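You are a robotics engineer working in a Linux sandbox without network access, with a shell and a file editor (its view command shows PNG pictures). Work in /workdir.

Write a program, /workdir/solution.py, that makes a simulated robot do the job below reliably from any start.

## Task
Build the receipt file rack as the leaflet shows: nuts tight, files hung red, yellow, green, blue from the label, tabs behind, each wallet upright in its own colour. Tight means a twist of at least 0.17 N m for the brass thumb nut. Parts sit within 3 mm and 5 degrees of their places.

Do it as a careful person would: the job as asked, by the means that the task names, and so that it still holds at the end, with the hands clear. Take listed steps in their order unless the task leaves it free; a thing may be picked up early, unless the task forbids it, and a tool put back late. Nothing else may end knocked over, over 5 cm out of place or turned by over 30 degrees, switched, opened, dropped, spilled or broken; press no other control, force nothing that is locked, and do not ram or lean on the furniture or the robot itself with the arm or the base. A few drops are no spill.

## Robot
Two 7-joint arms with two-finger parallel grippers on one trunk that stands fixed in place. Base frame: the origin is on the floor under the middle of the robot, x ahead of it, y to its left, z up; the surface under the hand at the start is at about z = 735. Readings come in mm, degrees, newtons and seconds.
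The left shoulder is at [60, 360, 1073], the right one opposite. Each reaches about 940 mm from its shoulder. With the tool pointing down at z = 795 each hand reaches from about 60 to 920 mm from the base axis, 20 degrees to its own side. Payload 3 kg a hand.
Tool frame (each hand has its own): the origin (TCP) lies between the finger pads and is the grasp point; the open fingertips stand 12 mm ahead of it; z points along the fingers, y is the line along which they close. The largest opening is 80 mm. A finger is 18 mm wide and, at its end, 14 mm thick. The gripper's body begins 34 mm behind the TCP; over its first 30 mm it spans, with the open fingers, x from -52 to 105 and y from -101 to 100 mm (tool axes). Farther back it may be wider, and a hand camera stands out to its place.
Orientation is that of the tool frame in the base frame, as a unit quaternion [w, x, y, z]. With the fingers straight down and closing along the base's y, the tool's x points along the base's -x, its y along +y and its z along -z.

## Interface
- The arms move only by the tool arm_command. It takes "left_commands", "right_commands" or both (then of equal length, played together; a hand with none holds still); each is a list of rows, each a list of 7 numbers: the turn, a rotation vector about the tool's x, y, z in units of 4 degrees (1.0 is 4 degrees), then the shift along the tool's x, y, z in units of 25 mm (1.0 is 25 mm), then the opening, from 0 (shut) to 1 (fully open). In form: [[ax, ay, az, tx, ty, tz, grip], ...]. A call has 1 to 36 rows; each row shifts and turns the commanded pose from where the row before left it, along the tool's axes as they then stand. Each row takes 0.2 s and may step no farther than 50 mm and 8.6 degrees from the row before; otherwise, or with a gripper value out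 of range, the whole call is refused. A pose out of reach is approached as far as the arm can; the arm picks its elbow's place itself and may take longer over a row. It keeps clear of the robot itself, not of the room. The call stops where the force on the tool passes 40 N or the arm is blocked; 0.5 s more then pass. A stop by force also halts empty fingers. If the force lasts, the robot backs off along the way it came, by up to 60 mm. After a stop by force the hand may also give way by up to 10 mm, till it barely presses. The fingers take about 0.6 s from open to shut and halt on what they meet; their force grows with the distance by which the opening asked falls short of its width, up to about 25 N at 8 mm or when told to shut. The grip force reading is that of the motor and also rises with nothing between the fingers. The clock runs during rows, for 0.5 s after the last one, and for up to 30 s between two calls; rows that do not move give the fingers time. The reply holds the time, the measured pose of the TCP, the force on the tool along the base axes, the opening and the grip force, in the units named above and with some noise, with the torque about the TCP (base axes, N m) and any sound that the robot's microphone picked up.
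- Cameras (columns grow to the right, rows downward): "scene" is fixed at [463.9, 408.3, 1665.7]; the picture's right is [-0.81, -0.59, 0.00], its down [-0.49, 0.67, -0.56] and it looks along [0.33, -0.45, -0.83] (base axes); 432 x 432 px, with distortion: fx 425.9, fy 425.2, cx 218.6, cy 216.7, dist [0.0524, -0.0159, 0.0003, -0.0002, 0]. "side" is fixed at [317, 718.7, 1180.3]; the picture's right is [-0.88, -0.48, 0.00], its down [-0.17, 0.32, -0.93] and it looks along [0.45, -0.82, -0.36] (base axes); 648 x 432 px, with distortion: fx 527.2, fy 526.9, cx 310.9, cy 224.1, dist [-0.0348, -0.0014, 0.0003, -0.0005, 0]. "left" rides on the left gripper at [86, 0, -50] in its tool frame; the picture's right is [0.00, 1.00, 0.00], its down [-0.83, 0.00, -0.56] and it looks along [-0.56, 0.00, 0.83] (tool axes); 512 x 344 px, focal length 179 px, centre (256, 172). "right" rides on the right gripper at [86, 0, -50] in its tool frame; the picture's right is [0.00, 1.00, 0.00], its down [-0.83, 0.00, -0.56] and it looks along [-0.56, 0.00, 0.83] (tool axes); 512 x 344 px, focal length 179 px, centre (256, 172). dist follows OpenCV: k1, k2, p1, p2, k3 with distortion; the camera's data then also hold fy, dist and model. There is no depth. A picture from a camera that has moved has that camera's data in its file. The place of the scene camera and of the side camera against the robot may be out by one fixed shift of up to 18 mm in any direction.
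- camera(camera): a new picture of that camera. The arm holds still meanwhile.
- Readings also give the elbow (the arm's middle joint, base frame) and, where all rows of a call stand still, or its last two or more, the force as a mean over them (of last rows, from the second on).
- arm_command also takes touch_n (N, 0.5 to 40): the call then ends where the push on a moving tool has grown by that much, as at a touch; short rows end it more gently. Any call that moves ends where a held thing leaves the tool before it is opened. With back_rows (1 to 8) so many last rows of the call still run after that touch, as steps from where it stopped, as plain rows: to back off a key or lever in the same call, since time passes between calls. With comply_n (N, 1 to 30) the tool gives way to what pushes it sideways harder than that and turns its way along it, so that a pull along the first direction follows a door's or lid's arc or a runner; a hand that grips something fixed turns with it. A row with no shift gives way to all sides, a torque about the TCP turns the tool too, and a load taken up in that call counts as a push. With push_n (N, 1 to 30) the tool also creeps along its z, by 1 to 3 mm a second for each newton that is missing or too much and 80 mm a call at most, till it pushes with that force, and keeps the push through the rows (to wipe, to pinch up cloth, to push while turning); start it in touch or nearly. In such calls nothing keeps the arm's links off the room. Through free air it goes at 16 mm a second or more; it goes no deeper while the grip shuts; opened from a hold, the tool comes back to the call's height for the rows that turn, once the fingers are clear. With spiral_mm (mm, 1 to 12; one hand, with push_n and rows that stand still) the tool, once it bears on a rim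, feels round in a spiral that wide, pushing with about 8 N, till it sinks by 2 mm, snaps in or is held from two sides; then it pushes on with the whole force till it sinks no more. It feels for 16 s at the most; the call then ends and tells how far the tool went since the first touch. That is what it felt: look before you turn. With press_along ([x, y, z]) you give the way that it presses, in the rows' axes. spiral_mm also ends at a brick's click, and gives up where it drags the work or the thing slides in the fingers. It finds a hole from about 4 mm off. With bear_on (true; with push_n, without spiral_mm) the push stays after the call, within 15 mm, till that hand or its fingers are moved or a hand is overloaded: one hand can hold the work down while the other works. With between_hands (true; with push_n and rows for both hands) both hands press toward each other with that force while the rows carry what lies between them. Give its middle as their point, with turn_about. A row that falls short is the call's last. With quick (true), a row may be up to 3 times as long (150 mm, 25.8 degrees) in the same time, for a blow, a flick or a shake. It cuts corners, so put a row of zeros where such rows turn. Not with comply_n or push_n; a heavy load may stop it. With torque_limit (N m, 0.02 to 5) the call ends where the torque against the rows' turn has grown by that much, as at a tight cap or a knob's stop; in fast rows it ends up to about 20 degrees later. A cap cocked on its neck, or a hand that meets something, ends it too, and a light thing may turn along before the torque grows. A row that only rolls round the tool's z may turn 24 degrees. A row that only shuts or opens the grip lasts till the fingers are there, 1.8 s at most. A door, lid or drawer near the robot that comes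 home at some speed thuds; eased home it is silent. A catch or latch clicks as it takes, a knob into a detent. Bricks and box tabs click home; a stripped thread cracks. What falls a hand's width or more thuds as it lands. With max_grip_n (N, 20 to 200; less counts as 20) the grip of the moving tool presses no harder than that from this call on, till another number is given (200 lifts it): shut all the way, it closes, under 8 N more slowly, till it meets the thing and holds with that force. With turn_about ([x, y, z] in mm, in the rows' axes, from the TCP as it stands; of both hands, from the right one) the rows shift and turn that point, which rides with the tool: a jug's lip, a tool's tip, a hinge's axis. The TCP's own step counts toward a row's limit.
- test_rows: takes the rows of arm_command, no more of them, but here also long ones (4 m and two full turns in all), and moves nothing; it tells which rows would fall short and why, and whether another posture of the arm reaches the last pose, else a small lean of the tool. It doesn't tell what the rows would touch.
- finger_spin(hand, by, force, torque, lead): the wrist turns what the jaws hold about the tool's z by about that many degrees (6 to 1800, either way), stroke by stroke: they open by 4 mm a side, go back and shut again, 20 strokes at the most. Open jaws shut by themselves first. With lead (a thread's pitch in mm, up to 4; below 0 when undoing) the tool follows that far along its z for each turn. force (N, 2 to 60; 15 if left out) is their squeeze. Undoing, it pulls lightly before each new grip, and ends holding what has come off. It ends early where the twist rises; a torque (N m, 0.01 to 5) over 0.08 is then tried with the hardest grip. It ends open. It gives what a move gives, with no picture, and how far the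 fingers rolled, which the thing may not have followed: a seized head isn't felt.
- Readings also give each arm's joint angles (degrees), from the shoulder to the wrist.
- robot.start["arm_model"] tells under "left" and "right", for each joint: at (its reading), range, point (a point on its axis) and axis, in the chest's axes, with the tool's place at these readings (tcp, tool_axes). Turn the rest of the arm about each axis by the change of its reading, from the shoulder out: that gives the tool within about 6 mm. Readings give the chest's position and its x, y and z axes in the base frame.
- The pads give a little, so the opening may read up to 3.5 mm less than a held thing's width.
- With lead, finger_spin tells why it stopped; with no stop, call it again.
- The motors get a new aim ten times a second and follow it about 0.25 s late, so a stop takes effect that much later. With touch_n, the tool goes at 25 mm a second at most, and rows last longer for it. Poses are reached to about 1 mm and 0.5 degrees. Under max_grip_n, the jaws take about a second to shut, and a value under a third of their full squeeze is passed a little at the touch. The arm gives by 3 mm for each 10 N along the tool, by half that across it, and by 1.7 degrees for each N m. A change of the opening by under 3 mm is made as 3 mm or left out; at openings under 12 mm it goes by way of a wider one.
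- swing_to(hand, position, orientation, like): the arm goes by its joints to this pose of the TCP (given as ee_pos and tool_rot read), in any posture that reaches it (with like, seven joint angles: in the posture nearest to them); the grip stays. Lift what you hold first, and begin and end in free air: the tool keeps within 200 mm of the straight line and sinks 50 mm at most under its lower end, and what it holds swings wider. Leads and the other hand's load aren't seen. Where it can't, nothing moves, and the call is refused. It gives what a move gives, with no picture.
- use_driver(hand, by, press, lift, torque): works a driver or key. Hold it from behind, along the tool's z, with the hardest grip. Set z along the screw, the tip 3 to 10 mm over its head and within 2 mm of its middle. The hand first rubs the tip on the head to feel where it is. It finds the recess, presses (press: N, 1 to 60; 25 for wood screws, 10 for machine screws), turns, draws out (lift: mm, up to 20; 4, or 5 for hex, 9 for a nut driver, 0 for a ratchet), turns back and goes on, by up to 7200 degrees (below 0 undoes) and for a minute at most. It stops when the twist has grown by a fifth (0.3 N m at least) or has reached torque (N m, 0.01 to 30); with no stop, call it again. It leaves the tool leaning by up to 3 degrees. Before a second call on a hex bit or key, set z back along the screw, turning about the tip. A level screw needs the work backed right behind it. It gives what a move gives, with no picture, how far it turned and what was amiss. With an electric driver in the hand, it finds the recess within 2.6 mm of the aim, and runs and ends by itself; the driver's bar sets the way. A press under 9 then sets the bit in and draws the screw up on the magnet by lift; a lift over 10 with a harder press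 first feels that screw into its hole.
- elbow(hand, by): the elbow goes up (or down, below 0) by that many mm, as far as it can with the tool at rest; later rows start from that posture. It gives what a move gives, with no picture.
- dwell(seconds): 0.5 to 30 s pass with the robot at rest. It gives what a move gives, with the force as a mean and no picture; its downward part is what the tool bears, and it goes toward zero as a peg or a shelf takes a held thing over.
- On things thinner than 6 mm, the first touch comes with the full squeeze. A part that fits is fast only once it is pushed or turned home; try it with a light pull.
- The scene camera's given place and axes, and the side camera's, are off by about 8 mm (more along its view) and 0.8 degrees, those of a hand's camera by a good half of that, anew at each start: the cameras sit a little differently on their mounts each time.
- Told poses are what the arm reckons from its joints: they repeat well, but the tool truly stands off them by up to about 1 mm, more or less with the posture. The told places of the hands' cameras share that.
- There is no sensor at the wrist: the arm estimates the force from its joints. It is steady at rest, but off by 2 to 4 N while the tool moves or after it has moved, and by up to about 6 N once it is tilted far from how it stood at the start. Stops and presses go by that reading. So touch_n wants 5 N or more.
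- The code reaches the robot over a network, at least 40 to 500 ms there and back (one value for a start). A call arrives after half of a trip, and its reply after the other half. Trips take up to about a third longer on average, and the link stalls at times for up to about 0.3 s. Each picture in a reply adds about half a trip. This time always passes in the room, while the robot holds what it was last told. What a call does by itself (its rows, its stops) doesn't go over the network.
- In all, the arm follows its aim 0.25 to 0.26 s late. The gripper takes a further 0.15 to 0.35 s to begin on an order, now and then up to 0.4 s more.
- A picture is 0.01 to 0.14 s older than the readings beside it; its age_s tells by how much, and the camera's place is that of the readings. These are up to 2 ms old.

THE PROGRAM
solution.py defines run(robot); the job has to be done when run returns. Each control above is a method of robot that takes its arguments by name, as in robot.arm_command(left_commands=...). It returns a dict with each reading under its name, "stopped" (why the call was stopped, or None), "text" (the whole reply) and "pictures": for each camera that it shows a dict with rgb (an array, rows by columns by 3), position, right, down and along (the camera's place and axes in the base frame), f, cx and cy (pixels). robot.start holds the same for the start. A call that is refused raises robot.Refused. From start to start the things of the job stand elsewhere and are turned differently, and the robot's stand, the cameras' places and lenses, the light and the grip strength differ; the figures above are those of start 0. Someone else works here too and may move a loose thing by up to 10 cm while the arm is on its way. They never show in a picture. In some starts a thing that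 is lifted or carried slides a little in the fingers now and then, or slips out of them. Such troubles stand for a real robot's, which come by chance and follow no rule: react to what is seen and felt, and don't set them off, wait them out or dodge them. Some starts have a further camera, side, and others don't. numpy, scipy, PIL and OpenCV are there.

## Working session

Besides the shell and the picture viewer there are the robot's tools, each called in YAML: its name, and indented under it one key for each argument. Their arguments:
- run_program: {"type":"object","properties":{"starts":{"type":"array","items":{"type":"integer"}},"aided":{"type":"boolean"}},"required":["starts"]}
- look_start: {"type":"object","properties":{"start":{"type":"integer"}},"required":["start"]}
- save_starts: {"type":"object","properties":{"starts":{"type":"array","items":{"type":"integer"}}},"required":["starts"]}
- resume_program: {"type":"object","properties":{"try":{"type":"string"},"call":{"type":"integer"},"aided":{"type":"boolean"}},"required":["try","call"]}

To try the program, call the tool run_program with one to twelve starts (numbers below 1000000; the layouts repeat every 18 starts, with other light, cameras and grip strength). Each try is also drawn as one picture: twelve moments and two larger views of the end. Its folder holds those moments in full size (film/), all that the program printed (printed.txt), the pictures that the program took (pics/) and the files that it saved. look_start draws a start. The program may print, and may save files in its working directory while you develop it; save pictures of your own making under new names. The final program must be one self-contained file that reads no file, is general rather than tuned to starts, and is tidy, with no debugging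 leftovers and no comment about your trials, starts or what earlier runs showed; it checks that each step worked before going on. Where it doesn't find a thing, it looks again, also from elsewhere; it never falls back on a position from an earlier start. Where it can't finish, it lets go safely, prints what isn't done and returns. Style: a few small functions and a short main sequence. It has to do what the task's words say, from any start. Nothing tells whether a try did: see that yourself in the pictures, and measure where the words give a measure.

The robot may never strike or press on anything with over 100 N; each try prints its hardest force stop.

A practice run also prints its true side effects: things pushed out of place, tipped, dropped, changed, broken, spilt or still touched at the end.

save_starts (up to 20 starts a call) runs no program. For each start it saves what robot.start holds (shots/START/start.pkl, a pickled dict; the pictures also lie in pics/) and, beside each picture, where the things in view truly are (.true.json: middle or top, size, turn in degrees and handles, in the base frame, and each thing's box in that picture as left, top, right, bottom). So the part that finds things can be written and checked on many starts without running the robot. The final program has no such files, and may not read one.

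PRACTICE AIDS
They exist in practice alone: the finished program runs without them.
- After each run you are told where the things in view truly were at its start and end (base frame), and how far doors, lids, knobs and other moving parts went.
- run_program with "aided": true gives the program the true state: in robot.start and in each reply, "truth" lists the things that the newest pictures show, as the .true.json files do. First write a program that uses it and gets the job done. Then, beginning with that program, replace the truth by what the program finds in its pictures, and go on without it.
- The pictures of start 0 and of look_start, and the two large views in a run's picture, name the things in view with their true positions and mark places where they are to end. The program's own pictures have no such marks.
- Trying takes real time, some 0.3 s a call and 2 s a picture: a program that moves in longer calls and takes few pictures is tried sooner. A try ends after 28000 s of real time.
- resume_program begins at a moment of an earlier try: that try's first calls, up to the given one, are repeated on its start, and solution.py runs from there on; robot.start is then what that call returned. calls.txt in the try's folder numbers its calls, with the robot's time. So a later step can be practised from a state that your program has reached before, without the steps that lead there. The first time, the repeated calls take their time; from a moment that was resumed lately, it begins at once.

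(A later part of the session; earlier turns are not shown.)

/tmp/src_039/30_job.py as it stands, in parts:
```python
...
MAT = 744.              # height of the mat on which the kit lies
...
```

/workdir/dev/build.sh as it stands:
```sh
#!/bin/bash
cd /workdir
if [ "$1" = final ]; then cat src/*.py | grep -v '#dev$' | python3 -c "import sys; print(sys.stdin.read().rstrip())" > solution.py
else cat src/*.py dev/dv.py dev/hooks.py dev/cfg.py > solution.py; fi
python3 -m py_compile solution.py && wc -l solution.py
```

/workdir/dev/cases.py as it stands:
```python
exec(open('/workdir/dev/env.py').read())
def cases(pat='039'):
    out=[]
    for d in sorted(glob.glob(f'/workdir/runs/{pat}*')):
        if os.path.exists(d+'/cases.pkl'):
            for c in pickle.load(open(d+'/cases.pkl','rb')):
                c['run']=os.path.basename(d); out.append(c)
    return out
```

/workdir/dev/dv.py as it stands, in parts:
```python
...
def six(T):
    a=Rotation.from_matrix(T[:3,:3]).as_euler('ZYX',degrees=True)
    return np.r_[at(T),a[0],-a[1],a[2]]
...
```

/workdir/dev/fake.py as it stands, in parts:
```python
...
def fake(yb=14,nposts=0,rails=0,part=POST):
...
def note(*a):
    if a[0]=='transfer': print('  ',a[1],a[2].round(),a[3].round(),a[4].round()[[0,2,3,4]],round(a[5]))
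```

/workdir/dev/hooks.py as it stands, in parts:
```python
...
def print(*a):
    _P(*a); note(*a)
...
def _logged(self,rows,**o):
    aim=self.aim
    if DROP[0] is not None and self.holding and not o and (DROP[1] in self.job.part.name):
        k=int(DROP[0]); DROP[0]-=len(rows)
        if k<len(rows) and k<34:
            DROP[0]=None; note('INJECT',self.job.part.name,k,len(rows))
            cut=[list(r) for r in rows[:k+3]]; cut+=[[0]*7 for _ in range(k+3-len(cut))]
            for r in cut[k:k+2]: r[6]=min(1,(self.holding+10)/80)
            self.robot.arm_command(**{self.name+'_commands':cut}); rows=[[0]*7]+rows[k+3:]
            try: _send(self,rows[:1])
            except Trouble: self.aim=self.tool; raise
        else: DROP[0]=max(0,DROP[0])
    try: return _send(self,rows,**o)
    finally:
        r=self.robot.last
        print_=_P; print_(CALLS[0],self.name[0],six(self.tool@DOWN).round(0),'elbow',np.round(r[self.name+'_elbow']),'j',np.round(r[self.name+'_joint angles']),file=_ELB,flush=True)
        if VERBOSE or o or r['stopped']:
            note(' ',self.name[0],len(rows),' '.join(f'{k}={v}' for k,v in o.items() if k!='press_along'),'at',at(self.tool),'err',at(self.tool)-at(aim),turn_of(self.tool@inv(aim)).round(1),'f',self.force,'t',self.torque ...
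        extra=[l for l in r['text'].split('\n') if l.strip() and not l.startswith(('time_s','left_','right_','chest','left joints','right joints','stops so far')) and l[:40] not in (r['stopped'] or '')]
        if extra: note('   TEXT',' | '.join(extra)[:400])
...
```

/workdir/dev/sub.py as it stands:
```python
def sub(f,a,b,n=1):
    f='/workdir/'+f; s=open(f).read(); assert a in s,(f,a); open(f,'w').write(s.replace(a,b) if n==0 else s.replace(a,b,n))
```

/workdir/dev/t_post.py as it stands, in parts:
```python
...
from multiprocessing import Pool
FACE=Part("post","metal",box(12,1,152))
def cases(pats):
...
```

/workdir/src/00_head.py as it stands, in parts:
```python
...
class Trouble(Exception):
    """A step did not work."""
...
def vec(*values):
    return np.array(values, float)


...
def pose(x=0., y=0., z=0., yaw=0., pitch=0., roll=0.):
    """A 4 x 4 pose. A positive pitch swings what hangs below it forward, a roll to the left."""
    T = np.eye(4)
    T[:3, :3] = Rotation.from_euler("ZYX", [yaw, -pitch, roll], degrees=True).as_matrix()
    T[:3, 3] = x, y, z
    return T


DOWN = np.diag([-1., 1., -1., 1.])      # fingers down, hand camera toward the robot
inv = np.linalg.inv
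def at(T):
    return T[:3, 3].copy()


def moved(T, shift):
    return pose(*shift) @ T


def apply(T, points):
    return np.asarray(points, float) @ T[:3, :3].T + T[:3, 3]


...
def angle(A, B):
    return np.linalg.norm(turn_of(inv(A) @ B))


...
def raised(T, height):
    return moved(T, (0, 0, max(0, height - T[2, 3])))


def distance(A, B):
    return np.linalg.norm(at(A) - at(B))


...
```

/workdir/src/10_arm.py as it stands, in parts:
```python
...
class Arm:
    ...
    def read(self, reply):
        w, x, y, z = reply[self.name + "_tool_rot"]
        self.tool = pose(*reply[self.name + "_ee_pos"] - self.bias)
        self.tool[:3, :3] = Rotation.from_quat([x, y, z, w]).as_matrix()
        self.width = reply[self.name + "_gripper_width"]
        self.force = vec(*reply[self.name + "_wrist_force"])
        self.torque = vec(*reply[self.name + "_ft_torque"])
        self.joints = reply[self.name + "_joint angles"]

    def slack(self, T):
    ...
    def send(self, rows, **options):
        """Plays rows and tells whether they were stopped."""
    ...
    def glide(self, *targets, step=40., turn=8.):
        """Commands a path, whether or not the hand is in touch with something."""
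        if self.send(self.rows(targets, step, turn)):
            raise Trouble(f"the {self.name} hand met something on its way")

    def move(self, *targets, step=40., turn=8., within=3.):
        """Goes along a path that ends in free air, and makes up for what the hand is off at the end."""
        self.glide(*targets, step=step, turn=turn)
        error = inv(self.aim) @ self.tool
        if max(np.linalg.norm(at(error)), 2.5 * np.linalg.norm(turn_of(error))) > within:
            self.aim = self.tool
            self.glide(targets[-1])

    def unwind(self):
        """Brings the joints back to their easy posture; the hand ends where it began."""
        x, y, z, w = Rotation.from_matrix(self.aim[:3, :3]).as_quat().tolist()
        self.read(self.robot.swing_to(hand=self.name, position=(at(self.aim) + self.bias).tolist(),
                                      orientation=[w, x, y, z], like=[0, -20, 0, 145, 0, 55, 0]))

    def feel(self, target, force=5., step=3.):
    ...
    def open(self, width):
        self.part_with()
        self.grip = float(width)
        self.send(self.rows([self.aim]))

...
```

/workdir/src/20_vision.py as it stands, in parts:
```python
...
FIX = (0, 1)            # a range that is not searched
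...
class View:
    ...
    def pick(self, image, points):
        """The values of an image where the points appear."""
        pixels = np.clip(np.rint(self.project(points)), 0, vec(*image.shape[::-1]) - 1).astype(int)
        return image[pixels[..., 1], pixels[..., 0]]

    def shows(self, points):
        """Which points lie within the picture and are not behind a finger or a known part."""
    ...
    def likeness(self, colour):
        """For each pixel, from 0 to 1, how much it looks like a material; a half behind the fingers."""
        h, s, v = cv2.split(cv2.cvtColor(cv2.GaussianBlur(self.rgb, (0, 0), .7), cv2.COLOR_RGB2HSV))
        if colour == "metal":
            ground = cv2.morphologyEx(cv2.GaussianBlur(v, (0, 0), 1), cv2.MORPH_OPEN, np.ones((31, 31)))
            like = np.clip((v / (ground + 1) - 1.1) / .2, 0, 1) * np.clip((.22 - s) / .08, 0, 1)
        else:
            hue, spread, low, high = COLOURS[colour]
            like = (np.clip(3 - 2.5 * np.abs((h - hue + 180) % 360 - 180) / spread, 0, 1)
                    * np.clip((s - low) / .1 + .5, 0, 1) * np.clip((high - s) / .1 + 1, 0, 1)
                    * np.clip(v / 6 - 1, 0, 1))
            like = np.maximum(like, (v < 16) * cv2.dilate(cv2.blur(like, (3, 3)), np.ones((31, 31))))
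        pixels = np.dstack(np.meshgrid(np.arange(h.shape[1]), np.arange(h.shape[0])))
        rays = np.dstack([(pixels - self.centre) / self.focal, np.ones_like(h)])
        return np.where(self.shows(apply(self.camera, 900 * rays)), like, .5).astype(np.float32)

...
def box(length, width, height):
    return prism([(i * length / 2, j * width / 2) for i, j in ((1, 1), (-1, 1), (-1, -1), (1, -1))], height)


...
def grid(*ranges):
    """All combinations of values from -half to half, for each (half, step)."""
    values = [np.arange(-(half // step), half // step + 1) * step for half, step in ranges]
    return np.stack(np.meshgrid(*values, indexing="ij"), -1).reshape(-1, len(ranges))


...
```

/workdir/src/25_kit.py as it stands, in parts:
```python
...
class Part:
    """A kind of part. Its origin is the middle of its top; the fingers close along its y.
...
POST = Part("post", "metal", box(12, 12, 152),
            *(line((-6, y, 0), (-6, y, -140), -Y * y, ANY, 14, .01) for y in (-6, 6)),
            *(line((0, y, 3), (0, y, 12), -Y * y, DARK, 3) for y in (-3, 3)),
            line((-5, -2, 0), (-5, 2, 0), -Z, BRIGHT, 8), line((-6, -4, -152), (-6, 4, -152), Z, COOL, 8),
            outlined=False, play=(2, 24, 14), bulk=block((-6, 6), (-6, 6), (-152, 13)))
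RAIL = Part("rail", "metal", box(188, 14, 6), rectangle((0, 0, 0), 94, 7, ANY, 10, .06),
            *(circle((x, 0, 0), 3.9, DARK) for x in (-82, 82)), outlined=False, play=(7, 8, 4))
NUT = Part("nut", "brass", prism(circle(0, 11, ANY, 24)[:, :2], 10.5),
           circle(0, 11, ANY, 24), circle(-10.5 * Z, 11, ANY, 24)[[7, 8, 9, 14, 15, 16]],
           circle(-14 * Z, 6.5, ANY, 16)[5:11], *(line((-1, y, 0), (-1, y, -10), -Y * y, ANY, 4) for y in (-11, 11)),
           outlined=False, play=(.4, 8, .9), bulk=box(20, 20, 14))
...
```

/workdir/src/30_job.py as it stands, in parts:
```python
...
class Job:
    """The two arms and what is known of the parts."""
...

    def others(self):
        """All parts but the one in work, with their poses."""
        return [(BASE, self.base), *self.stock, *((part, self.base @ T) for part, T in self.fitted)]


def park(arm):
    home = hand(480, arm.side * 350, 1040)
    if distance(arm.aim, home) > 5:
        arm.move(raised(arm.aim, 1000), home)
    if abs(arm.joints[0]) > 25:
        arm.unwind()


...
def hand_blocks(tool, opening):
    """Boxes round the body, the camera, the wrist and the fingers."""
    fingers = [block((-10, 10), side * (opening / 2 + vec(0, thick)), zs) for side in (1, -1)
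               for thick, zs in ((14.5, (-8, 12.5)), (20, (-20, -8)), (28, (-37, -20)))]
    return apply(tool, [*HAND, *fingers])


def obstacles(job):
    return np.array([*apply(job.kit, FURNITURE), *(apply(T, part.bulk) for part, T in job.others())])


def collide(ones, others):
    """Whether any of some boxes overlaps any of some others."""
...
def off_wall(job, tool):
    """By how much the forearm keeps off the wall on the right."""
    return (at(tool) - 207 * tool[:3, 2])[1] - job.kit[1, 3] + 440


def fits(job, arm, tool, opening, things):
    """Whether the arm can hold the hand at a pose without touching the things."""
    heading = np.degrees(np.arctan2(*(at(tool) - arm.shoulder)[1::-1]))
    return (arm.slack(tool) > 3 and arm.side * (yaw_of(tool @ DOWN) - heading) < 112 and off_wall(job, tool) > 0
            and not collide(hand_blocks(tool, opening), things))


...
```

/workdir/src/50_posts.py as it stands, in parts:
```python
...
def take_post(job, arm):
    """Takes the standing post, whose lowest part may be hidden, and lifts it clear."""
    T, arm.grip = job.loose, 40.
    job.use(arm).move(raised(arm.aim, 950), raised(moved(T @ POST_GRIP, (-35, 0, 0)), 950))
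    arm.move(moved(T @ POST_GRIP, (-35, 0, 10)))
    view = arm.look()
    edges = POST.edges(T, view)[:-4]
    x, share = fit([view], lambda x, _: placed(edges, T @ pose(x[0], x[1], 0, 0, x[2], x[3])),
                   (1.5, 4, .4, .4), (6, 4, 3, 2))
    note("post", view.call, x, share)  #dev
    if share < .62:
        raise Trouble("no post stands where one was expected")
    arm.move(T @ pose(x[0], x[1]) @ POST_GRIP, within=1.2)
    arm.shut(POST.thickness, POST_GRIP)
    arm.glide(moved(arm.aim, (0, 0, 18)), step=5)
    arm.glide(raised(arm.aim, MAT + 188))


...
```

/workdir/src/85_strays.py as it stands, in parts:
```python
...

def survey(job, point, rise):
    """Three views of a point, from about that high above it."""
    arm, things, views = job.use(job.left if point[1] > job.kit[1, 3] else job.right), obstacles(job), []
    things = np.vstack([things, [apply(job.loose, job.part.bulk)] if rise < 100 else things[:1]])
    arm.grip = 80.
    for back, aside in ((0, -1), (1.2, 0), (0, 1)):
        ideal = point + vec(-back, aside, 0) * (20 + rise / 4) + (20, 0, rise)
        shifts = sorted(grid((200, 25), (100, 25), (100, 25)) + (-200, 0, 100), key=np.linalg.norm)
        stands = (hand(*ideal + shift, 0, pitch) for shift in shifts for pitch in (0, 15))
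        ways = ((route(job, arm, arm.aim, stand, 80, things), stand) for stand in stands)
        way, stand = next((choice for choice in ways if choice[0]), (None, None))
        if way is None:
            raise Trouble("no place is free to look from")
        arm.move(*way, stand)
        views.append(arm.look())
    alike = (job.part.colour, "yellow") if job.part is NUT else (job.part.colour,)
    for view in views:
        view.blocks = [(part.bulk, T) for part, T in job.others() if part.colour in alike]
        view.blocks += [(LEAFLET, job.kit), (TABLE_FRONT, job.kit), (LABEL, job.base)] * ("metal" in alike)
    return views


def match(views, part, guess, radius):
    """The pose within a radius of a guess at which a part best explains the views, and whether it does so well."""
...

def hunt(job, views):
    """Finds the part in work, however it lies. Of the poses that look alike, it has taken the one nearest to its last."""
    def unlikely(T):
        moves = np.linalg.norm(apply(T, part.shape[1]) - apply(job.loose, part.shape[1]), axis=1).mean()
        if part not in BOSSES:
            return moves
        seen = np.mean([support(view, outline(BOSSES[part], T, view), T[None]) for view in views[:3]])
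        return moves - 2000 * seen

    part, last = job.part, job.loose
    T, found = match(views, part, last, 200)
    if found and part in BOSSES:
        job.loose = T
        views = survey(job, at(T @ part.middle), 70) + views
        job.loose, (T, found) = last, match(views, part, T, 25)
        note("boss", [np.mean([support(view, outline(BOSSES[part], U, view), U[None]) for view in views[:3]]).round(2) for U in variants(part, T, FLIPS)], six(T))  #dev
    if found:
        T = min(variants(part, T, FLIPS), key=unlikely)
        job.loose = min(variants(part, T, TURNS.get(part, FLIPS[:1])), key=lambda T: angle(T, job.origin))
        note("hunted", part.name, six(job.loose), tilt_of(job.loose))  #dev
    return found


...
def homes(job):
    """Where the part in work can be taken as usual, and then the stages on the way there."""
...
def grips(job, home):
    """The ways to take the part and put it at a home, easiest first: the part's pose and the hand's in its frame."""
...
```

```bash
cd /workdir && cat dev/sub.py dev/fake.py && python3 - <<'EOF'
import sys; sys.path.insert(0,'dev')
from sub import sub
sub('src/10_arm.py','''        self.joints = reply[self.name + "_joint angles"]
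''','''        self.joints, self.elbow = reply[self.name + "_joint angles"], reply[self.name + "_elbow"]
''')
sub('src/10_arm.py','''        """Commands a path, whether or not the hand is in touch with something."""
        if self.send(self.rows(targets, step, turn)):
            raise Trouble(f"the {self.name} hand met something on its way")
''','''        """Commands a path. A turn of the hand swings the elbow out, so that is lifted when it nears the wall."""
        rows = self.rows(targets, step, turn)
        while rows:
            swings = np.cumsum([10 * np.linalg.norm(row[:3]) for row in rows])
            count = max(1, np.sum(swings < self.job.elbow_room(self)))
            if self.send(rows[:count]):
                raise Trouble(f"the {self.name} hand met something on its way")
            if self.job.elbow_room(self) < 40:
                self.read(self.robot.elbow(hand=self.name, by=150))
                note("elbow", self.elbow, self.joints, at(self.tool), self.robot.last["text"][-200:])  #dev
            rows = rows[count:]
''')
sub('src/10_arm.py','''    def unwind(self):
        """Brings the joints back to their easy posture; the hand ends where it began."""
        x, y, z, w = Rotation.from_matrix(self.aim[:3, :3]).as_quat().tolist()
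        self.read(self.robot.swing_to(hand=self.name, position=(at(self.aim) + self.bias).tolist(),
                                      orientation=[w, x, y, z], like=[0, -20, 0, 145, 0, 55, 0]))
''','''    def swing(self, target, like=(0, -20, 0, 145, 0, 55, 0)):
        """Goes to a pose by the joints, and leaves them in a given posture."""
        x, y, z, w = Rotation.from_matrix(target[:3, :3]).as_quat().tolist()
        self.read(self.robot.swing_to(hand=self.name, position=(at(target) + self.bias).tolist(),
                                      orientation=[w, x, y, z], like=list(like)))
        self.aim = self.tool
        note("swing", self.name, at(self.tool) - at(target), angle(self.tool, target), self.joints)  #dev
''')
sub('src/30_job.py','''    if distance(arm.aim, home) > 5:
        arm.move(raised(arm.aim, 1000), home)
    if abs(arm.joints[0]) > 25:
        arm.unwind()
''','''    if distance(arm.aim, home) > 60:
        arm.move(raised(arm.aim, 1000), moved(home, (100, -50 * arm.side, 20)))
    if distance(arm.aim, home) > 5 or abs(arm.joints[0]) > 25:
        arm.swing(home)
''')
sub('src/30_job.py','''    def others(self):''','''    def elbow_room(self, arm):
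        """How far the elbow may swing out before the arm comes near the wall on the right."""
        return arm.elbow[1] - (-420 if self.kit is None else self.kit[1, 3] - 480)

    def others(self):''')
sub('src/30_job.py','job.kit[1, 3] + 440','job.kit[1, 3] + 480')
sub('src/50_posts.py','share < .62','share < .45')
sub('src/20_vision.py','''        if colour == "metal":
            ground = cv2.morphologyEx(cv2.GaussianBlur(v, (0, 0), 1), cv2.MORPH_OPEN, np.ones((31, 31)))
''','''        if colour in ("metal", "bright metal"):
            ground = cv2.morphologyEx(cv2.GaussianBlur(v, (0, 0), 1), cv2.MORPH_OPEN, np.ones((31, 31)))
            if colour == "bright metal":
                mat = vec(750, 0, MAT) + grid((160, 6), (500, 6), FIX)
                ground = np.maximum(ground, 1.1 * np.median(self.pick(v, mat)[self.shows(mat) & (self.pick(s, mat) < .2)]))
''')
EOF
sed -i 's/FACE=Part("post","metal"/FACE=Part("post","bright metal"/; s/Pool(8)/Pool(2)/' dev/t_post.py; python3 dev/t_post.py 040
```

```text
def sub(f,a,b,n=1):
    f='/workdir/'+f; s=open(f).read(); assert a in s,(f,a); open(f,'w').write(s.replace(a,b) if n==0 else s.replace(a,b,n))
exec(open('/workdir/dev/cases.py').read())
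import time,warnings; warnings.simplefilter('ignore')
class FR:
    Refused=RuntimeError; last={'time_s':0}
    start=pickle.load(open('/workdir/shots/0/start.pkl','rb'))
def _send(self,rows,**o):
    self.tool=self.aim; return False
Arm.send=_send; Arm.follows=lambda s,*t:True; Arm.unwind=lambda s:None
def _shut(self,t,g): self.holding,self.load,self.width=t,inv(g),t
Arm.shut=_shut
def fake(yb=14,nposts=0,rails=0,part=POST):
    job=Job(FR()); job.kit=pose(800,yb,766); job.base=pose(772,yb,766)
    job.stock=[*((POST, job.kit @ pose(x, -182, 130)) for x in (-80, -25, 30, 85)[nposts+(part is POST):]),*((RAIL, job.kit @ pose(x, 0, -8, 90)) for x in (-190, -143)[rails+(part is RAIL):])]
    job.stock+=[(FILES[c],job.kit@pose(-5,207+66*i,103)) for i,c in enumerate(('green','red','blue','yellow'))]
    job.stock+=[(WALLETS[c],job.kit@pose(10,-245-52*i,114)) for i,c in enumerate(('green','red','blue','yellow')) if WALLETS[c] is not part]
    job.fitted=[(WEIGHT,pose(30,0,14,90))]*(part is not WEIGHT)+[(POST,pose(*s+(0,0,136))) for s in (FAR_LEFT,NEAR_LEFT,NEAR_RIGHT,FAR_RIGHT)[:nposts]]+[(RAIL,pose(0,y,142)) for y in (-106,106)[:rails]]
    job.part=part; job.origin=job.kit
    for a in (job.left,job.right): a.aim=a.tool=hand(480,a.side*350,1040)
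    return job
def go(job,T,n=4):
    job.loose=T; t0=time.time(); print('--',job.part.name,(six(T)-np.r_[0,job.kit[1,3],0,0,0,0]).round(),len(job.fitted))
    for _ in range(n):
        job.loose=min(variants(job.part,job.loose,TURNS[job.part]),key=lambda T:angle(T,job.origin))
        if ready(job): print('   ready',round(time.time()-t0,1)); return
        try: transfer(job)
        except Trouble as e: print('   X',e,round(time.time()-t0,1)); return
        job.loose=moved(job.loose,(0,0,4))
        if job.part is NUT:
            t=tilt_of(job.loose); job.loose=job.kit@HANDOVER@(pose() if t<60 else pose(z=-3,pitch=90))
def note(*a):
    if a[0]=='transfer': print('  ',a[1],a[2].round(),a[3].round(),a[4].round()[[0,2,3,4]],round(a[5]))
('s/040_start0', 227, [728.0, -46.0, 772.0], np.True_, [array([ 0.1, -0.1, 11.4]), np.float64(0.14), array([0.1, 0.1, 1.6]), np.float64(0.23)])
('s/040_start0', 249, [728.0, -46.0, 772.0], np.True_, [array([ 0.4, -0.1,  0.7]), np.float64(0.28), array([ 0.4,  0.1, 12.3]), np.float64(0.15)])
('/040_start22', 191, [767.0, -112.0, 772.0], np.True_, [array([ 0.3, -0. , 14.5]), np.float64(0.25), array([ 0.3,  0. , -1.5]), np.float64(0.37)])
('/040_start22', 213, [767.0, -112.0, 772.0], np.True_, [array([ 0.3,  0.1, 14.6]), np.float64(0.24), array([ 0.3, -0.1, -1.6]), np.float64(0.35)])
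('s/040_start3', 327, [612.0, -134.0, 750.0], np.True_, [array([0.2, 1.1, 0.4]), np.float64(0.31), array([ 0.2, -1.1, 12.6]), np.float64(0.16)])
None
('s/040_start4', 236, [688.0, -192.0, 750.0], np.True_, [array([-0.6, -0.1, 13. ]), np.float64(0.17), array([-0.6,  0.1,  0. ]), np.float64(0.37)])
('s/040_start8', 139, [714.0, -15.0, 772.0], np.True_, [array([ 0.9, -0.9, -0.2]), np.float64(0.43), array([ 0.9,  0.9, 13.2]), np.float64(0.31)])
('s/040_start8', 161, [714.0, -15.0, 772.0], np.True_, [array([ 0.9, -0.9, -0.1]), np.float64(0.38), array([ 0.9,  0.9, 13.1]), np.float64(0.33)])
```

```bash
cd /workdir && python3 - <<'EOF'
import sys; sys.path.insert(0,'dev')
from sub import sub
sub('src/85_strays.py','''        views = survey(job, at(T @ part.middle), 70) + views
        job.loose, (T, found) = last, match(views, part, T, 25)
''','''        views, job.loose = survey(job, at(T @ part.middle), 70) + views, last
        if part is POST and abs(T[2, 2]) < .65:
            T, found = match(views, POST_FACE, face_up(T) @ pose(6), 50)
            T = face_up(T) @ pose(-6)
        else:
            T, found = match(views, part, T, 25)
''')
sub('src/85_strays.py','''def hunt(job, views):''','''def face_up(T):
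    """The pose of a fallen post, rolled about its length till its x points up."""
    return T @ pose(yaw=np.degrees(np.arctan2(T[2, 1], T[2, 0])))


def hunt(job, views):''')
sub('src/85_strays.py','''

def survey(''','''POST_FACE = Part("post", "bright metal", box(1, 12, 152))       # a fallen post's other faces only mirror the ground


def survey(''')
sub('dev/fake.py','Arm.unwind=lambda s:None','Arm.swing=lambda s,T:setattr(s,"aim",T); Job.elbow_room=lambda j,a:999')
EOF
sed -n 1,14p src/85_strays.py; python3 - <<'EOF'
exec(open('/workdir/dev/fake.py').read())
job=fake(14,4,2,NUT)
job.loose=pose(620,200,755,40,90)@inv(NUT.middle)
home=homes(job)[1]; G=grips(job,home); print(len(G))
things=obstacles(job)
for T,grip in G[:12]:
    s=T@grip; hb=hand_blocks(s,34)
    print(six(s@DOWN).round(),six(home@grip@DOWN).round(),[fits(job,a,s,34,things) for a in (job.left,job.right)],[i for i,b in enumerate(hb) if collide(b,apply(T,NUT.bulk))],[(i,j) for i,b in enumerate(hb) for j,t in enumerate(things) if collide(b,t)])
EOF
```

```text
# ---------------------------------------------------------------- finding a part that has slipped

FLIPS = [pose(), pose(yaw=180), pose(pitch=180), pose(roll=180)]
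TURNS = {POST: [pose(yaw=yaw) for yaw in range(0, 360, 90)], NUT: [pose(yaw=yaw) for yaw in range(0, 360, 10)],
         WEIGHT: FLIPS, RAIL: FLIPS}        # about their middles, these leave the parts as good as they were
BOSSES = {POST: prism(circle(0, 3, ANY, 8)[:, :2], 13) + 13 * Z,
          NUT: prism(circle(0, 6.5, ANY, 12)[:, :2], 3.5) - 10.5 * Z}       # what tells top from bottom
POST_FACE = Part("post", "bright metal", box(1, 12, 152))       # a fallen post's other faces only mirror the ground


def survey(job, point, rise):
    """Three views of a point, from about that high above it."""
    arm, things, views = job.use(job.left if point[1] > job.kit[1, 3] else job.right), obstacles(job), []
    things = np.vstack([things, [apply(job.loose, job.part.bulk)] if rise < 100 else things[:1]])
768
[620. 200. 755.  40.  25.  -0.] [630.  14. 756.   0. -20.   0.] [False, False] [] [(0, 22), (4, 3), (7, 3)]
[ 620.  200.  755. -140.  -25.    0.] [630.  14. 756. 180.  20.   0.] [False, np.False_] [] [(0, 22), (2, 12), (4, 3), (7, 3)]
[620. 200. 755.  40.  20.  -0.] [630.  14. 756.   0. -25.   0.] [False, False] [] [(0, 22), (4, 3), (7, 3)]
[ 620.  200.  755. -140.  -20.    0.] [630.  14. 756. 180.  25.   0.] [False, np.False_] [] [(0, 22), (2, 12), (4, 3), (7, 3)]
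[616. 197. 755.  40.  25.  -0.] [626.  14. 760.   0. -20.   0.] [False, False] [] [(0, 22), (4, 3), (7, 3)]
[ 616.  197.  755. -140.  -25.    0.] [626.  14. 760. 180.  20.   0.] [False, np.False_] [] [(0, 22), (2, 12), (4, 3), (7, 3)]
[616. 197. 755.  40.  20.  -0.] [626.  14. 760.   0. -25.   0.] [False, False] [] [(0, 22), (4, 3), (7, 3)]
[ 616.  197.  755. -140.  -20.    0.] [626.  14. 760. 180.  25.   0.] [False, np.False_] [] [(0, 22), (2, 12), (4, 3), (7, 3)]
[619. 199. 759.  40.  25.  -0.] [631.  14. 760.   0. -20.   0.] [False, False] [] [(0, 22), (4, 3), (7, 3)]
[ 619.  199.  759. -140.  -25.    0.] [631.  14. 760. 180.  20.   0.] [False, np.False_] [] [(0, 22), (2, 12), (4, 3), (7, 3)]
[619. 199. 759.  40.  20.  -0.] [632.  14. 760.   0. -25.   0.] [False, False] [] [(0, 22), (4, 3), (7, 3)]
[ 619.  199.  759. -140.  -20.    0.] [632.  14. 760. 180.  25.   0.] [False, np.False_] [] [(0, 22), (2, 12), (4, 3), (7, 3)]
```

```bash
cd /workdir && cat > dev/cfg.py <<'EOF'
LAST=10
def before(job,i,step):
    rng=np.random.default_rng(int(abs(job.left.mount[0])*1e5)+i+77); DROP[0]=None
    if step[1] is POST and rng.random()<.7: DROP[:]=[rng.choice([2,3,3,4,4,5,6,7,8,9,10]),'post']
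    if step[1] is RAIL and rng.random()<.7: DROP[:]=[rng.integers(2,13),'rail']
EOF
sed -i "s/'stops so far'))/'stops so far','hardest press'))/" dev/hooks.py
cat > dev/sum.sh <<'EOF'
#!/bin/bash
# summary of all runs of a batch: dev/sum.sh 036
cd /workdir
for d in runs/$1*; do echo "### $d  $(grep -c checkpoint $d/log.txt) ck; $(grep checkpoint $d/log.txt | tail -1 | sed 's/.*call/call/')"; grep "${4:-LOST\|FAILED\|^\[[0-9]*\] \(the\|checking\|drawing\|finding\|withdrawing\) .*: \|passed its limit\|blocked\|leant\|hunted\|transfer [lr]}" $d/log.txt | sed 's/  */ /g' | cut -c1-${2:-150} | head -${3:-12}; done
EOF
dev/build.sh dev
```

```text
1689 solution.py
```

run_program:
  starts: [0,3,4,8,17,26,6,7]
  aided: true

```text
start 0: the program ran to its end; ended at 528 s after 320 calls; force stops 0; side effects: fr post1 is still touched; pressed on room door leaf with the arm or base; picture: runs/041_start0/film.png
truly, at the start (base frame, mm): granite weight middle [614.0, -413.0, 759.0], turned -114.0 degrees; square post middle [720.0, -268.0, 826.0], turned -90.0 degrees; square post middle [775.0, -268.0, 826.0], turned -90.0 degrees; square post middle [830.0, -268.0, 826.0], turned -90.0 degrees; square post middle [885.0, -268.0, 826.0], turned -90.0 degrees; file rail middle [610.0, -86.0, 755.0], turned -90.0 degrees; file rail middle [657.0, -86.0, 755.0], turned -90.0 degrees; red receipt file middle [795.0, 187.0, 817.0], turned 0.0 degrees; red paper wallet middle [810.0, -383.0, 812.0], turned 0.0 degrees; yellow receipt file middle [795.0, 319.0, 817.0], turned 0.0 degrees; yellow paper wallet middle [810.0, -487.0, 812.0], turned 0.0 degrees; green receipt file middle [795.0, 121.0, 817.0], turned 0.0 degrees; green paper wallet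 middle [810.0, -331.0, 812.0], turned 0.0 degrees; blue receipt file middle [795.0, 253.0, 817.0], turned 0.0 degrees; blue paper wallet middle [810.0, -435.0, 812.0], turned 0.0 degrees; brass thumb nut middle [630.0, 279.0, 751.0], turned -90.0 degrees
truly, at the end (base frame, mm): granite weight middle [801.0, -87.0, 765.0], turned -90.0 degrees; square post middle [854.0, 19.0, 832.0], turned -90.0 degrees; square post middle [671.0, -345.0, 866.0], turned -140.0 degrees; square post middle [830.0, -268.0, 826.0], turned -90.0 degrees; square post middle [885.0, -268.0, 826.0], turned -90.0 degrees; file rail middle [610.0, -86.0, 755.0], turned -90.0 degrees; file rail middle [657.0, -86.0, 755.0], turned -90.0 degrees; red receipt file middle [795.0, 187.0, 817.0], turned 0.0 degrees; red paper wallet middle [810.0, -383.0, 812.0], turned 0.0 degrees; yellow receipt file middle [795.0, 319.0, 817.0], turned 0.0 degrees; yellow paper wallet middle [810.0, -487.0, 812.0], turned 0.0 degrees; green receipt file middle [795.0, 121.0, 817.0], turned 0.0 degrees; green paper wallet middle [810.0, -331.0, 812.0], turned 0.0 degrees; blue receipt file middle [795.0, 253.0, 817.0], turned 0.0 degrees; blue paper wallet middle [810.0, -435.0, 812.0], turned 0.0 degrees; brass thumb nut middle [630.0, 279.0, 751.0], turned -90.0 degrees
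the far left post: a post does not go into its socket
the near left post: the post slipped out of the fingers
solution.py:1484: UserWarning: Gimbal lock detected. Setting third angle to zero since it is not possible to uniquely determine all angles.
  transfer(job)
the near left post: the right hand met something on its way
the near left post: the right hand met something on its way
the near left post: the right hand met something on its way
the near left post: the right hand met something on its way
the near left post: the right hand met something on its way
the near left post: the right hand met something on its way
NOT DONE the near left post

start 3: the program ran to its end; ended at 1044 s after 683 calls; force stops 0; side effects: none; picture: runs/041_start3/film.png
truly, at the start (base frame, mm): granite weight middle [672.0, -371.0, 759.0], turned -108.0 degrees; square post middle [720.0, -168.0, 826.0], turned -90.0 degrees; square post middle [775.0, -168.0, 826.0], turned -90.0 degrees; square post middle [830.0, -168.0, 826.0], turned -90.0 degrees; square post middle [885.0, -168.0, 826.0], turned -90.0 degrees; file rail middle [610.0, 14.0, 755.0], turned -90.0 degrees; file rail middle [657.0, 14.0, 755.0], turned -90.0 degrees; red receipt file middle [795.0, 287.0, 817.0], turned 0.0 degrees; red paper wallet middle [810.0, -283.0, 812.0], turned 0.0 degrees; yellow receipt file middle [795.0, 419.0, 817.0], turned 0.0 degrees; yellow paper wallet middle [810.0, -387.0, 812.0], turned 0.0 degrees; green receipt file middle [795.0, 221.0, 817.0], turned 0.0 degrees; green paper wallet middle [810.0, -231.0, 812.0], turned 0.0 degrees; blue receipt file middle [795.0, 353.0, 817.0], turned 0.0 degrees; blue paper wallet middle [810.0, -335.0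, 812.0], turned 0.0 degrees; brass thumb nut middle [630.0, 379.0, 751.0], turned -90.0 degrees
truly, at the end (base frame, mm): granite weight middle [802.0, 12.0, 765.0], turned -90.0 degrees; square post middle [854.0, 118.0, 832.0], turned 180.0 degrees; square post middle [690.0, 118.0, 832.0], turned -90.0 degrees; square post middle [690.0, -94.0, 832.0], turned 180.0 degrees; square post middle [925.0, -92.0, 794.0], turned -89.0 degrees; file rail middle [610.0, 14.0, 755.0], turned -90.0 degrees; file rail middle [657.0, 14.0, 755.0], turned -90.0 degrees; red receipt file middle [795.0, 287.0, 817.0], turned 0.0 degrees; red paper wallet middle [810.0, -283.0, 812.0], turned 0.0 degrees; yellow receipt file middle [795.0, 419.0, 817.0], turned 0.0 degrees; yellow paper wallet middle [810.0, -387.0, 812.0], turned 0.0 degrees; green receipt file middle [795.0, 221.0, 817.0], turned 0.0 degrees; green paper wallet middle [810.0, -231.0, 812.0], turned 0.0 degrees; blue receipt file middle [795.0, 353.0, 817.0], turned 0.0 degrees; blue paper wallet middle [810.0, -335.0, 812.0], turned 0.0 degrees; brass thumb nut middle [630.0, 379.0, 751.0], turned -90.0 degrees
the far left post: the post slipped out of the fingers
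solution.py:1484: UserWarning: Gimbal lock detected. Setting third angle to zero since it is not possible to uniquely determine all angles.
  transfer(job)
the far left post: the right arm cannot reach that far
the far left post: the right hand met something on its way
the near right post: the post slipped out of the fingers
the near right post: the right arm cannot reach that far
the near right post: the post slipped out of the fingers
the near right post: the right hand met something on its way
the far right post: the post slipped out of the fingers
the far right post: no post stands where one was expected
the far right post: no post stands where one was expected
the far right post: no post stands where one was expected
the far right post: no post stands where one was expected
the far right post: no post stands where one was expected
the far right post: no post stands where one was expected
NOT DONE the far right post

start 4: the program ran to its end; ended at 654 s after 462 calls; force stops 1, the hardest at 46 N; side effects: none; picture: runs/041_start4/film.png
truly, at the start (base frame, mm): granite weight middle [645.0, -433.0, 759.0], turned -115.0 degrees; square post middle [720.0, -218.0, 826.0], turned -90.0 degrees; square post middle [775.0, -218.0, 826.0], turned -90.0 degrees; square post middle [830.0, -218.0, 826.0], turned -90.0 degrees; square post middle [885.0, -218.0, 826.0], turned -90.0 degrees; file rail middle [610.0, -36.0, 755.0], turned -90.0 degrees; file rail middle [657.0, -36.0, 755.0], turned -90.0 degrees; red receipt file middle [795.0, 237.0, 817.0], turned 0.0 degrees; red paper wallet middle [810.0, -333.0, 812.0], turned 0.0 degrees; yellow receipt file middle [795.0, 369.0, 817.0], turned 0.0 degrees; yellow paper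 wallet middle [810.0, -437.0, 812.0], turned 0.0 degrees; green receipt file middle [795.0, 171.0, 817.0], turned 0.0 degrees; green paper wallet middle [810.0, -281.0, 812.0], turned 0.0 degrees; blue receipt file middle [795.0, 303.0, 817.0], turned 0.0 degrees; blue paper wallet middle [810.0, -385.0, 812.0], turned 0.0 degrees; brass thumb nut middle [630.0, 329.0, 751.0], turned -90.0 degrees
truly, at the end (base frame, mm): granite weight middle [801.0, -36.0, 765.0], turned -90.0 degrees; square post middle [854.0, 69.0, 832.0], turned -90.0 degrees; square post middle [628.0, -355.0, 750.0], turned -4.0 degrees; square post middle [830.0, -218.0, 826.0], turned -90.0 degrees; square post middle [885.0, -218.0, 826.0], turned -90.0 degrees; file rail middle [610.0, -36.0, 755.0], turned -90.0 degrees; file rail middle [657.0, -36.0, 755.0], turned -90.0 degrees; red receipt file middle [795.0, 237.0, 817.0], turned 0.0 degrees; red paper wallet middle [810.0, -333.0, 812.0], turned 0.0 degrees; yellow receipt file middle [795.0, 369.0, 817.0], turned 0.0 degrees; yellow paper wallet middle [810.0, -437.0, 812.0], turned 0.0 degrees; green receipt file middle [795.0, 171.0, 817.0], turned 0.0 degrees; green paper wallet middle [810.0, -281.0, 812.0], turned 0.0 degrees; blue receipt file middle [795.0, 303.0, 817.0], turned 0.0 degrees; blue paper wallet middle [810.0, -385.0, 812.0], turned 0.0 degrees; brass thumb nut middle [630.0, 329.0, 751.0], turned -90.0 degrees
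the far left post: the post slipped out of the fingers
the near left post: the post slipped out of the fingers
solution.py:1484: UserWarning: Gimbal lock detected. Setting third angle to zero since it is not possible to uniquely determine all angles.
  transfer(job)
the near left post: the right hand met something on its way
the near left post: the post lies where the hands cannot take it
the near left post: the post lies where the hands cannot take it
the near left post: the post lies where the hands cannot take it
the near left post: the post lies where the hands cannot take it
the near left post: the post lies where the hands cannot take it
NOT DONE the near left post

start 8: the program ran to its end; ended at 637 s after 473 calls; force stops 1, the hardest at 40 N; side effects: none; picture: runs/041_start8/film.png
truly, at the start (base frame, mm): granite weight middle [623.0, -286.0, 759.0], turned -12.0 degrees; square post middle [720.0, -118.0, 826.0], turned -90.0 degrees; square post middle [775.0, -118.0, 826.0], turned -90.0 degrees; square post middle [830.0, -118.0, 826.0], turned -90.0 degrees; square post middle [885.0, -118.0, 826.0], turned -90.0 degrees; file rail middle [610.0, 64.0, 755.0], turned -90.0 degrees; file rail middle [657.0, 64.0, 755.0], turned -90.0 degrees; red receipt file middle [795.0, 337.0, 817.0], turned 0.0 degrees; red paper wallet middle [810.0, -233.0, 812.0], turned 0.0 degrees; yellow receipt file middle [795.0, 469.0, 817.0], turned 0.0 degrees; yellow paper wallet middle [810.0, -337.0, 812.0], turned 0.0 degrees; green receipt file middle [795.0, 271.0, 817.0], turned 0.0 degrees; green paper wallet middle [810.0, -181.0, 812.0], turned 0.0 degrees; blue receipt file middle [795.0, 403.0, 817.0], turned 0.0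 degrees; blue paper wallet middle [810.0, -285.0, 812.0], turned 0.0 degrees; brass thumb nut middle [630.0, 429.0, 751.0], turned -90.0 degrees
truly, at the end (base frame, mm): granite weight middle [801.0, 60.0, 765.0], turned 90.0 degrees; square post middle [854.0, 167.0, 832.0], turned -90.0 degrees; square post middle [626.0, -255.0, 750.0], turned -5.0 degrees; square post middle [830.0, -118.0, 826.0], turned -90.0 degrees; square post middle [885.0, -118.0, 826.0], turned -90.0 degrees; file rail middle [610.0, 64.0, 755.0], turned -90.0 degrees; file rail middle [657.0, 64.0, 755.0], turned -90.0 degrees; red receipt file middle [795.0, 337.0, 817.0], turned 0.0 degrees; red paper wallet middle [810.0, -233.0, 812.0], turned 0.0 degrees; yellow receipt file middle [795.0, 469.0, 817.0], turned 0.0 degrees; yellow paper wallet middle [810.0, -337.0, 812.0], turned 0.0 degrees; green receipt file middle [795.0, 271.0, 817.0], turned 0.0 degrees; green paper wallet middle [810.0, -181.0, 812.0], turned 0.0 degrees; blue receipt file middle [795.0, 403.0, 817.0], turned 0.0 degrees; blue paper wallet middle [810.0, -285.0, 812.0], turned 0.0 degrees; brass thumb nut middle [630.0, 429.0, 751.0], turned -90.0 degrees
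the weight: the weight slipped out of the fingers
the near left post: the post slipped out of the fingers
solution.py:1484: UserWarning: Gimbal lock detected. Setting third angle to zero since it is not possible to uniquely determine all angles.
  transfer(job)
the near left post: the right hand met something on its way
the near left post: the post lies where the hands cannot take it
the near left post: the post lies where the hands cannot take it
the near left post: the post lies where the hands cannot take it
the near left post: the post lies where the hands cannot take it
the near left post: the post lies where the hands cannot take it
NOT DONE the near left post

start 17: the program ran to its end; ended at 1329 s after 861 calls; force stops 1, the hardest at 40 N; side effects: none; picture: runs/041_start17/film.png
truly, at the start (base frame, mm): granite weight middle [626.0, -394.0, 759.0], turned 60.0 degrees; square post middle [720.0, -218.0, 826.0], turned -90.0 degrees; square post middle [775.0, -218.0, 826.0], turned -90.0 degrees; square post middle [830.0, -218.0, 826.0], turned -90.0 degrees; square post middle [885.0, -218.0, 826.0], turned -90.0 degrees; file rail middle [610.0, -36.0, 755.0], turned -90.0 degrees; file rail middle [657.0, -36.0, 755.0], turned -90.0 degrees; red receipt file middle [795.0, 237.0, 817.0], turned 0.0 degrees; red paper wallet middle [810.0, -333.0, 812.0], turned 0.0 degrees; yellow receipt file middle [795.0, 369.0, 817.0], turned 0.0 degrees; yellow paper wallet middle [810.0, -437.0, 812.0], turned 0.0 degrees; green receipt file middle [795.0, 171.0, 817.0], turned 0.0 degrees; green paper wallet middle [810.0, -281.0, 812.0], turned 0.0 degrees; blue receipt file middle [795.0, 303.0, 817.0], turned 0.0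 degrees; blue paper wallet middle [810.0, -385.0, 812.0], turned 0.0 degrees; brass thumb nut middle [610.0, 324.0, 751.0], turned -97.0 degrees
truly, at the end (base frame, mm): granite weight middle [802.0, -37.0, 765.0], turned 90.0 degrees; square post middle [854.0, 69.0, 832.0], turned 180.0 degrees; square post middle [690.0, 69.0, 832.0], turned -180.0 degrees; square post middle [690.0, -143.0, 832.0], turned -90.0 degrees; square post middle [854.0, -143.0, 832.0], turned -90.0 degrees; file rail middle [773.0, -142.0, 905.0], turned 180.0 degrees; file rail middle [773.0, 68.0, 905.0], turned 0.0 degrees; red receipt file middle [795.0, 237.0, 817.0], turned 0.0 degrees; red paper wallet middle [810.0, -333.0, 812.0], turned 0.0 degrees; yellow receipt file middle [795.0, 369.0, 817.0], turned 0.0 degrees; yellow paper wallet middle [810.0, -437.0, 812.0], turned 0.0 degrees; green receipt file middle [795.0, 171.0, 817.0], turned 0.0 degrees; green paper wallet middle [810.0, -281.0, 812.0], turned 0.0 degrees; blue receipt file middle [795.0, 303.0, 817.0], turned 0.0 degrees; blue paper wallet middle [810.0, -385.0, 812.0], turned 0.0 degrees; brass thumb nut middle [610.0, 324.0, 751.0], turned -97.0 degrees
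the far left post: the post slipped out of the fingers
the far left post: the right arm cannot reach that far
solution.py:1484: UserWarning: Gimbal lock detected. Setting third angle to zero since it is not possible to uniquely determine all angles.
  transfer(job)
the near left post: the post slipped out of the fingers
the near left post: the right arm cannot reach that far
the near left post: the right hand met something on its way
the near right post: the post slipped out of the fingers
the near right post: the right arm cannot reach that far
the left rail: the rail slipped out of the fingers

start 26: the program ran to its end; ended at 261 s after 185 calls; force stops 0; side effects: none; picture: runs/041_start26/film.png
truly, at the start (base frame, mm): granite weight middle [623.0, -286.0, 759.0], turned -12.0 degrees; square post middle [720.0, -118.0, 826.0], turned -90.0 degrees; square post middle [775.0, -118.0, 826.0], turned -90.0 degrees; square post middle [830.0, -118.0, 826.0], turned -90.0 degrees; square post middle [885.0, -118.0, 826.0], turned -90.0 degrees; file rail middle [610.0, 64.0, 755.0], turned -90.0 degrees; file rail middle [657.0, 64.0, 755.0], turned -90.0 degrees; red receipt file middle [795.0, 337.0, 817.0], turned 0.0 degrees; red paper wallet middle [810.0, -233.0, 812.0], turned 0.0 degrees; yellow receipt file middle [795.0, 469.0, 817.0], turned 0.0 degrees; yellow paper wallet middle [810.0, -337.0, 812.0], turned 0.0 degrees; green receipt file middle [795.0, 271.0, 817.0], turned 0.0 degrees; green paper wallet middle [810.0, -181.0, 812.0], turned 0.0 degrees; blue receipt file middle [795.0, 403.0, 817.0], turned 0.0 degrees; blue paper wallet middle [810.0, -285.0, 812.0], turned 0.0 degrees; brass thumb nut middle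 [630.0, 429.0, 751.0], turned -90.0 degrees
truly, at the end (base frame, mm): granite weight middle [803.0, 62.0, 765.0], turned 90.0 degrees; square post middle [699.0, -178.0, 826.0], turned -180.0 degrees; square post middle [775.0, -118.0, 826.0], turned -90.0 degrees; square post middle [830.0, -118.0, 826.0], turned -90.0 degrees; square post middle [885.0, -118.0, 826.0], turned -90.0 degrees; file rail middle [610.0, 64.0, 755.0], turned -90.0 degrees; file rail middle [657.0, 64.0, 755.0], turned -90.0 degrees; red receipt file middle [795.0, 337.0, 817.0], turned 0.0 degrees; red paper wallet middle [810.0, -233.0, 812.0], turned 0.0 degrees; yellow receipt file middle [795.0, 469.0, 817.0], turned 0.0 degrees; yellow paper wallet middle [810.0, -337.0, 812.0], turned 0.0 degrees; green receipt file middle [795.0, 271.0, 817.0], turned 0.0 degrees; green paper wallet middle [810.0, -181.0, 812.0], turned 0.0 degrees; blue receipt file middle [795.0, 403.0, 817.0], turned 0.0 degrees; blue paper wallet middle [810.0, -285.0, 812.0], turned 0.0 degrees; brass thumb nut middle [630.0, 429.0, 751.0], turned -90.0 degrees
the far left post: the post slipped out of the fingers
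the far left post: the left arm cannot reach that far
the far left post: the left arm cannot reach that far
the far left post: the left arm cannot reach that far
the far left post: the left arm cannot reach that far
the far left post: the left arm cannot reach that far
the far left post: the left arm cannot reach that far
NOT DONE the far left post

start 6: the program ran to its end; ended at 693 s after 425 calls; force stops 0; side effects: room door leaf is still touched; fr post0 is still touched; picture: runs/041_start6/film.png
truly, at the start (base frame, mm): granite weight middle [644.0, -354.0, 759.0], turned 119.0 degrees; square post middle [720.0, -168.0, 826.0], turned -90.0 degrees; square post middle [775.0, -168.0, 826.0], turned -90.0 degrees; square post middle [830.0, -168.0, 826.0], turned -90.0 degrees; square post middle [885.0, -168.0, 826.0], turned -90.0 degrees; file rail middle [610.0, 14.0, 755.0], turned -90.0 degrees; file rail middle [657.0, 14.0, 755.0], turned -90.0 degrees; red receipt file middle [795.0, 287.0, 817.0], turned 0.0 degrees; red paper wallet middle [810.0, -283.0, 812.0], turned 0.0 degrees; yellow receipt file middle [795.0, 419.0, 817.0], turned 0.0 degrees; yellow paper wallet middle [810.0, -387.0, 812.0], turned 0.0 degrees; green receipt file middle [795.0, 221.0, 817.0], turned 0.0 degrees; green paper wallet middle [810.0, -231.0, 812.0], turned 0.0 degrees; blue receipt file middle [795.0, 353.0, 817.0], turned 0.0 degrees; blue paper wallet middle [810.0, -335.0, 812.0], turned 0.0 degrees; brass thumb nut middle [642.0, 397.0, 751.0], turned 102.0 degrees
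truly, at the end (base frame, mm): granite weight middle [802.0, 13.0, 765.0], turned -90.0 degrees; square post middle [674.0, -232.0, 858.0], turned -152.0 degrees; square post middle [775.0, -168.0, 826.0], turned -90.0 degrees; square post middle [830.0, -168.0, 826.0], turned -90.0 degrees; square post middle [885.0, -168.0, 826.0], turned -90.0 degrees; file rail middle [610.0, 14.0, 755.0], turned -90.0 degrees; file rail middle [657.0, 14.0, 755.0], turned -90.0 degrees; red receipt file middle [795.0, 287.0, 817.0], turned 0.0 degrees; red paper wallet middle [810.0, -283.0, 812.0], turned 0.0 degrees; yellow receipt file middle [795.0, 419.0, 817.0], turned 0.0 degrees; yellow paper wallet middle [810.0, -387.0, 812.0], turned 0.0 degrees; green receipt file middle [795.0, 221.0, 817.0], turned 0.0 degrees; green paper wallet middle [810.0, -231.0, 812.0], turned 0.0 degrees; blue receipt file middle [795.0, 353.0, 817.0], turned 0.0 degrees; blue paper wallet middle [810.0, -335.0, 812.0], turned 0.0 degrees; brass thumb nut middle [642.0, 397.0, 751.0], turned 102.0 degrees
the far left post: the post slipped out of the fingers
solution.py:1484: UserWarning: Gimbal lock detected. Setting third angle to zero since it is not possible to uniquely determine all angles.
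  transfer(job)
the far left post: the right arm cannot reach that far
the far left post: the right arm cannot reach that far
the far left post: the post slipped out of the fingers
the far left post: the right arm cannot reach that far
the far left post: the post slipped out of the fingers
the far left post: the right hand met something on its way
NOT DONE the far left post

start 7: the program ran to its end; ended at 277 s after 188 calls; force stops 0; side effects: none; picture: runs/041_start7/film.png
truly, at the start (base frame, mm): granite weight middle [617.0, -306.0, 759.0], turned -13.0 degrees; square post middle [720.0, -168.0, 826.0], turned -90.0 degrees; square post middle [775.0, -168.0, 826.0], turned -90.0 degrees; square post middle [830.0, -168.0, 826.0], turned -90.0 degrees; square post middle [885.0, -168.0, 826.0], turned -90.0 degrees; file rail middle [610.0, 14.0, 755.0], turned -90.0 degrees; file rail middle [657.0, 14.0, 755.0], turned -90.0 degrees; red receipt file middle [795.0, 287.0, 817.0], turned 0.0 degrees; red paper wallet middle [810.0, -283.0, 812.0], turned 0.0 degrees; yellow receipt file middle [795.0, 419.0, 817.0], turned 0.0 degrees; yellow paper wallet middle [810.0, -387.0, 812.0], turned 0.0 degrees; green receipt file middle [795.0, 221.0, 817.0], turned 0.0 degrees; green paper wallet middle [810.0, -231.0, 812.0], turned 0.0 degrees; blue receipt file middle [795.0, 353.0, 817.0], turned 0.0 degrees; blue paper wallet middle [810.0, -335.0, 812.0], turned 0.0 degrees; brass thumb nut middle [630.0, 379.0, 751.0], turned -90.0 degrees
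truly, at the end (base frame, mm): granite weight middle [802.0, 12.0, 765.0], turned 90.0 degrees; square post middle [699.0, -224.0, 826.0], turned -179.0 degrees; square post middle [775.0, -168.0, 826.0], turned -90.0 degrees; square post middle [830.0, -168.0, 826.0], turned -90.0 degrees; square post middle [885.0, -168.0, 826.0], turned -90.0 degrees; file rail middle [610.0, 14.0, 755.0], turned -90.0 degrees; file rail middle [657.0, 14.0, 755.0], turned -90.0 degrees; red receipt file middle [795.0, 287.0, 817.0], turned 0.0 degrees; red paper wallet middle [810.0, -283.0, 812.0], turned 0.0 degrees; yellow receipt file middle [795.0, 419.0, 817.0], turned 0.0 degrees; yellow paper wallet middle [810.0, -387.0, 812.0], turned 0.0 degrees; green receipt file middle [795.0, 221.0, 817.0], turned 0.0 degrees; green paper wallet middle [810.0, -231.0, 812.0], turned 0.0 degrees; blue receipt file middle [795.0, 353.0, 817.0], turned 0.0 degrees; blue paper wallet middle [810.0, -335.0, 812.0], turned 0.0 degrees; brass thumb nut middle [630.0, 379.0, 751.0], turned -90.0 degrees
the far left post: the post slipped out of the fingers
the far left post: the left arm cannot reach that far
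the far left post: the left arm cannot reach that far
the far left post: the left arm cannot reach that far
the far left post: the left arm cannot reach that far
the far left post: the left arm cannot reach that far
the far left post: the left arm cannot reach that far
NOT DONE the far left post
```

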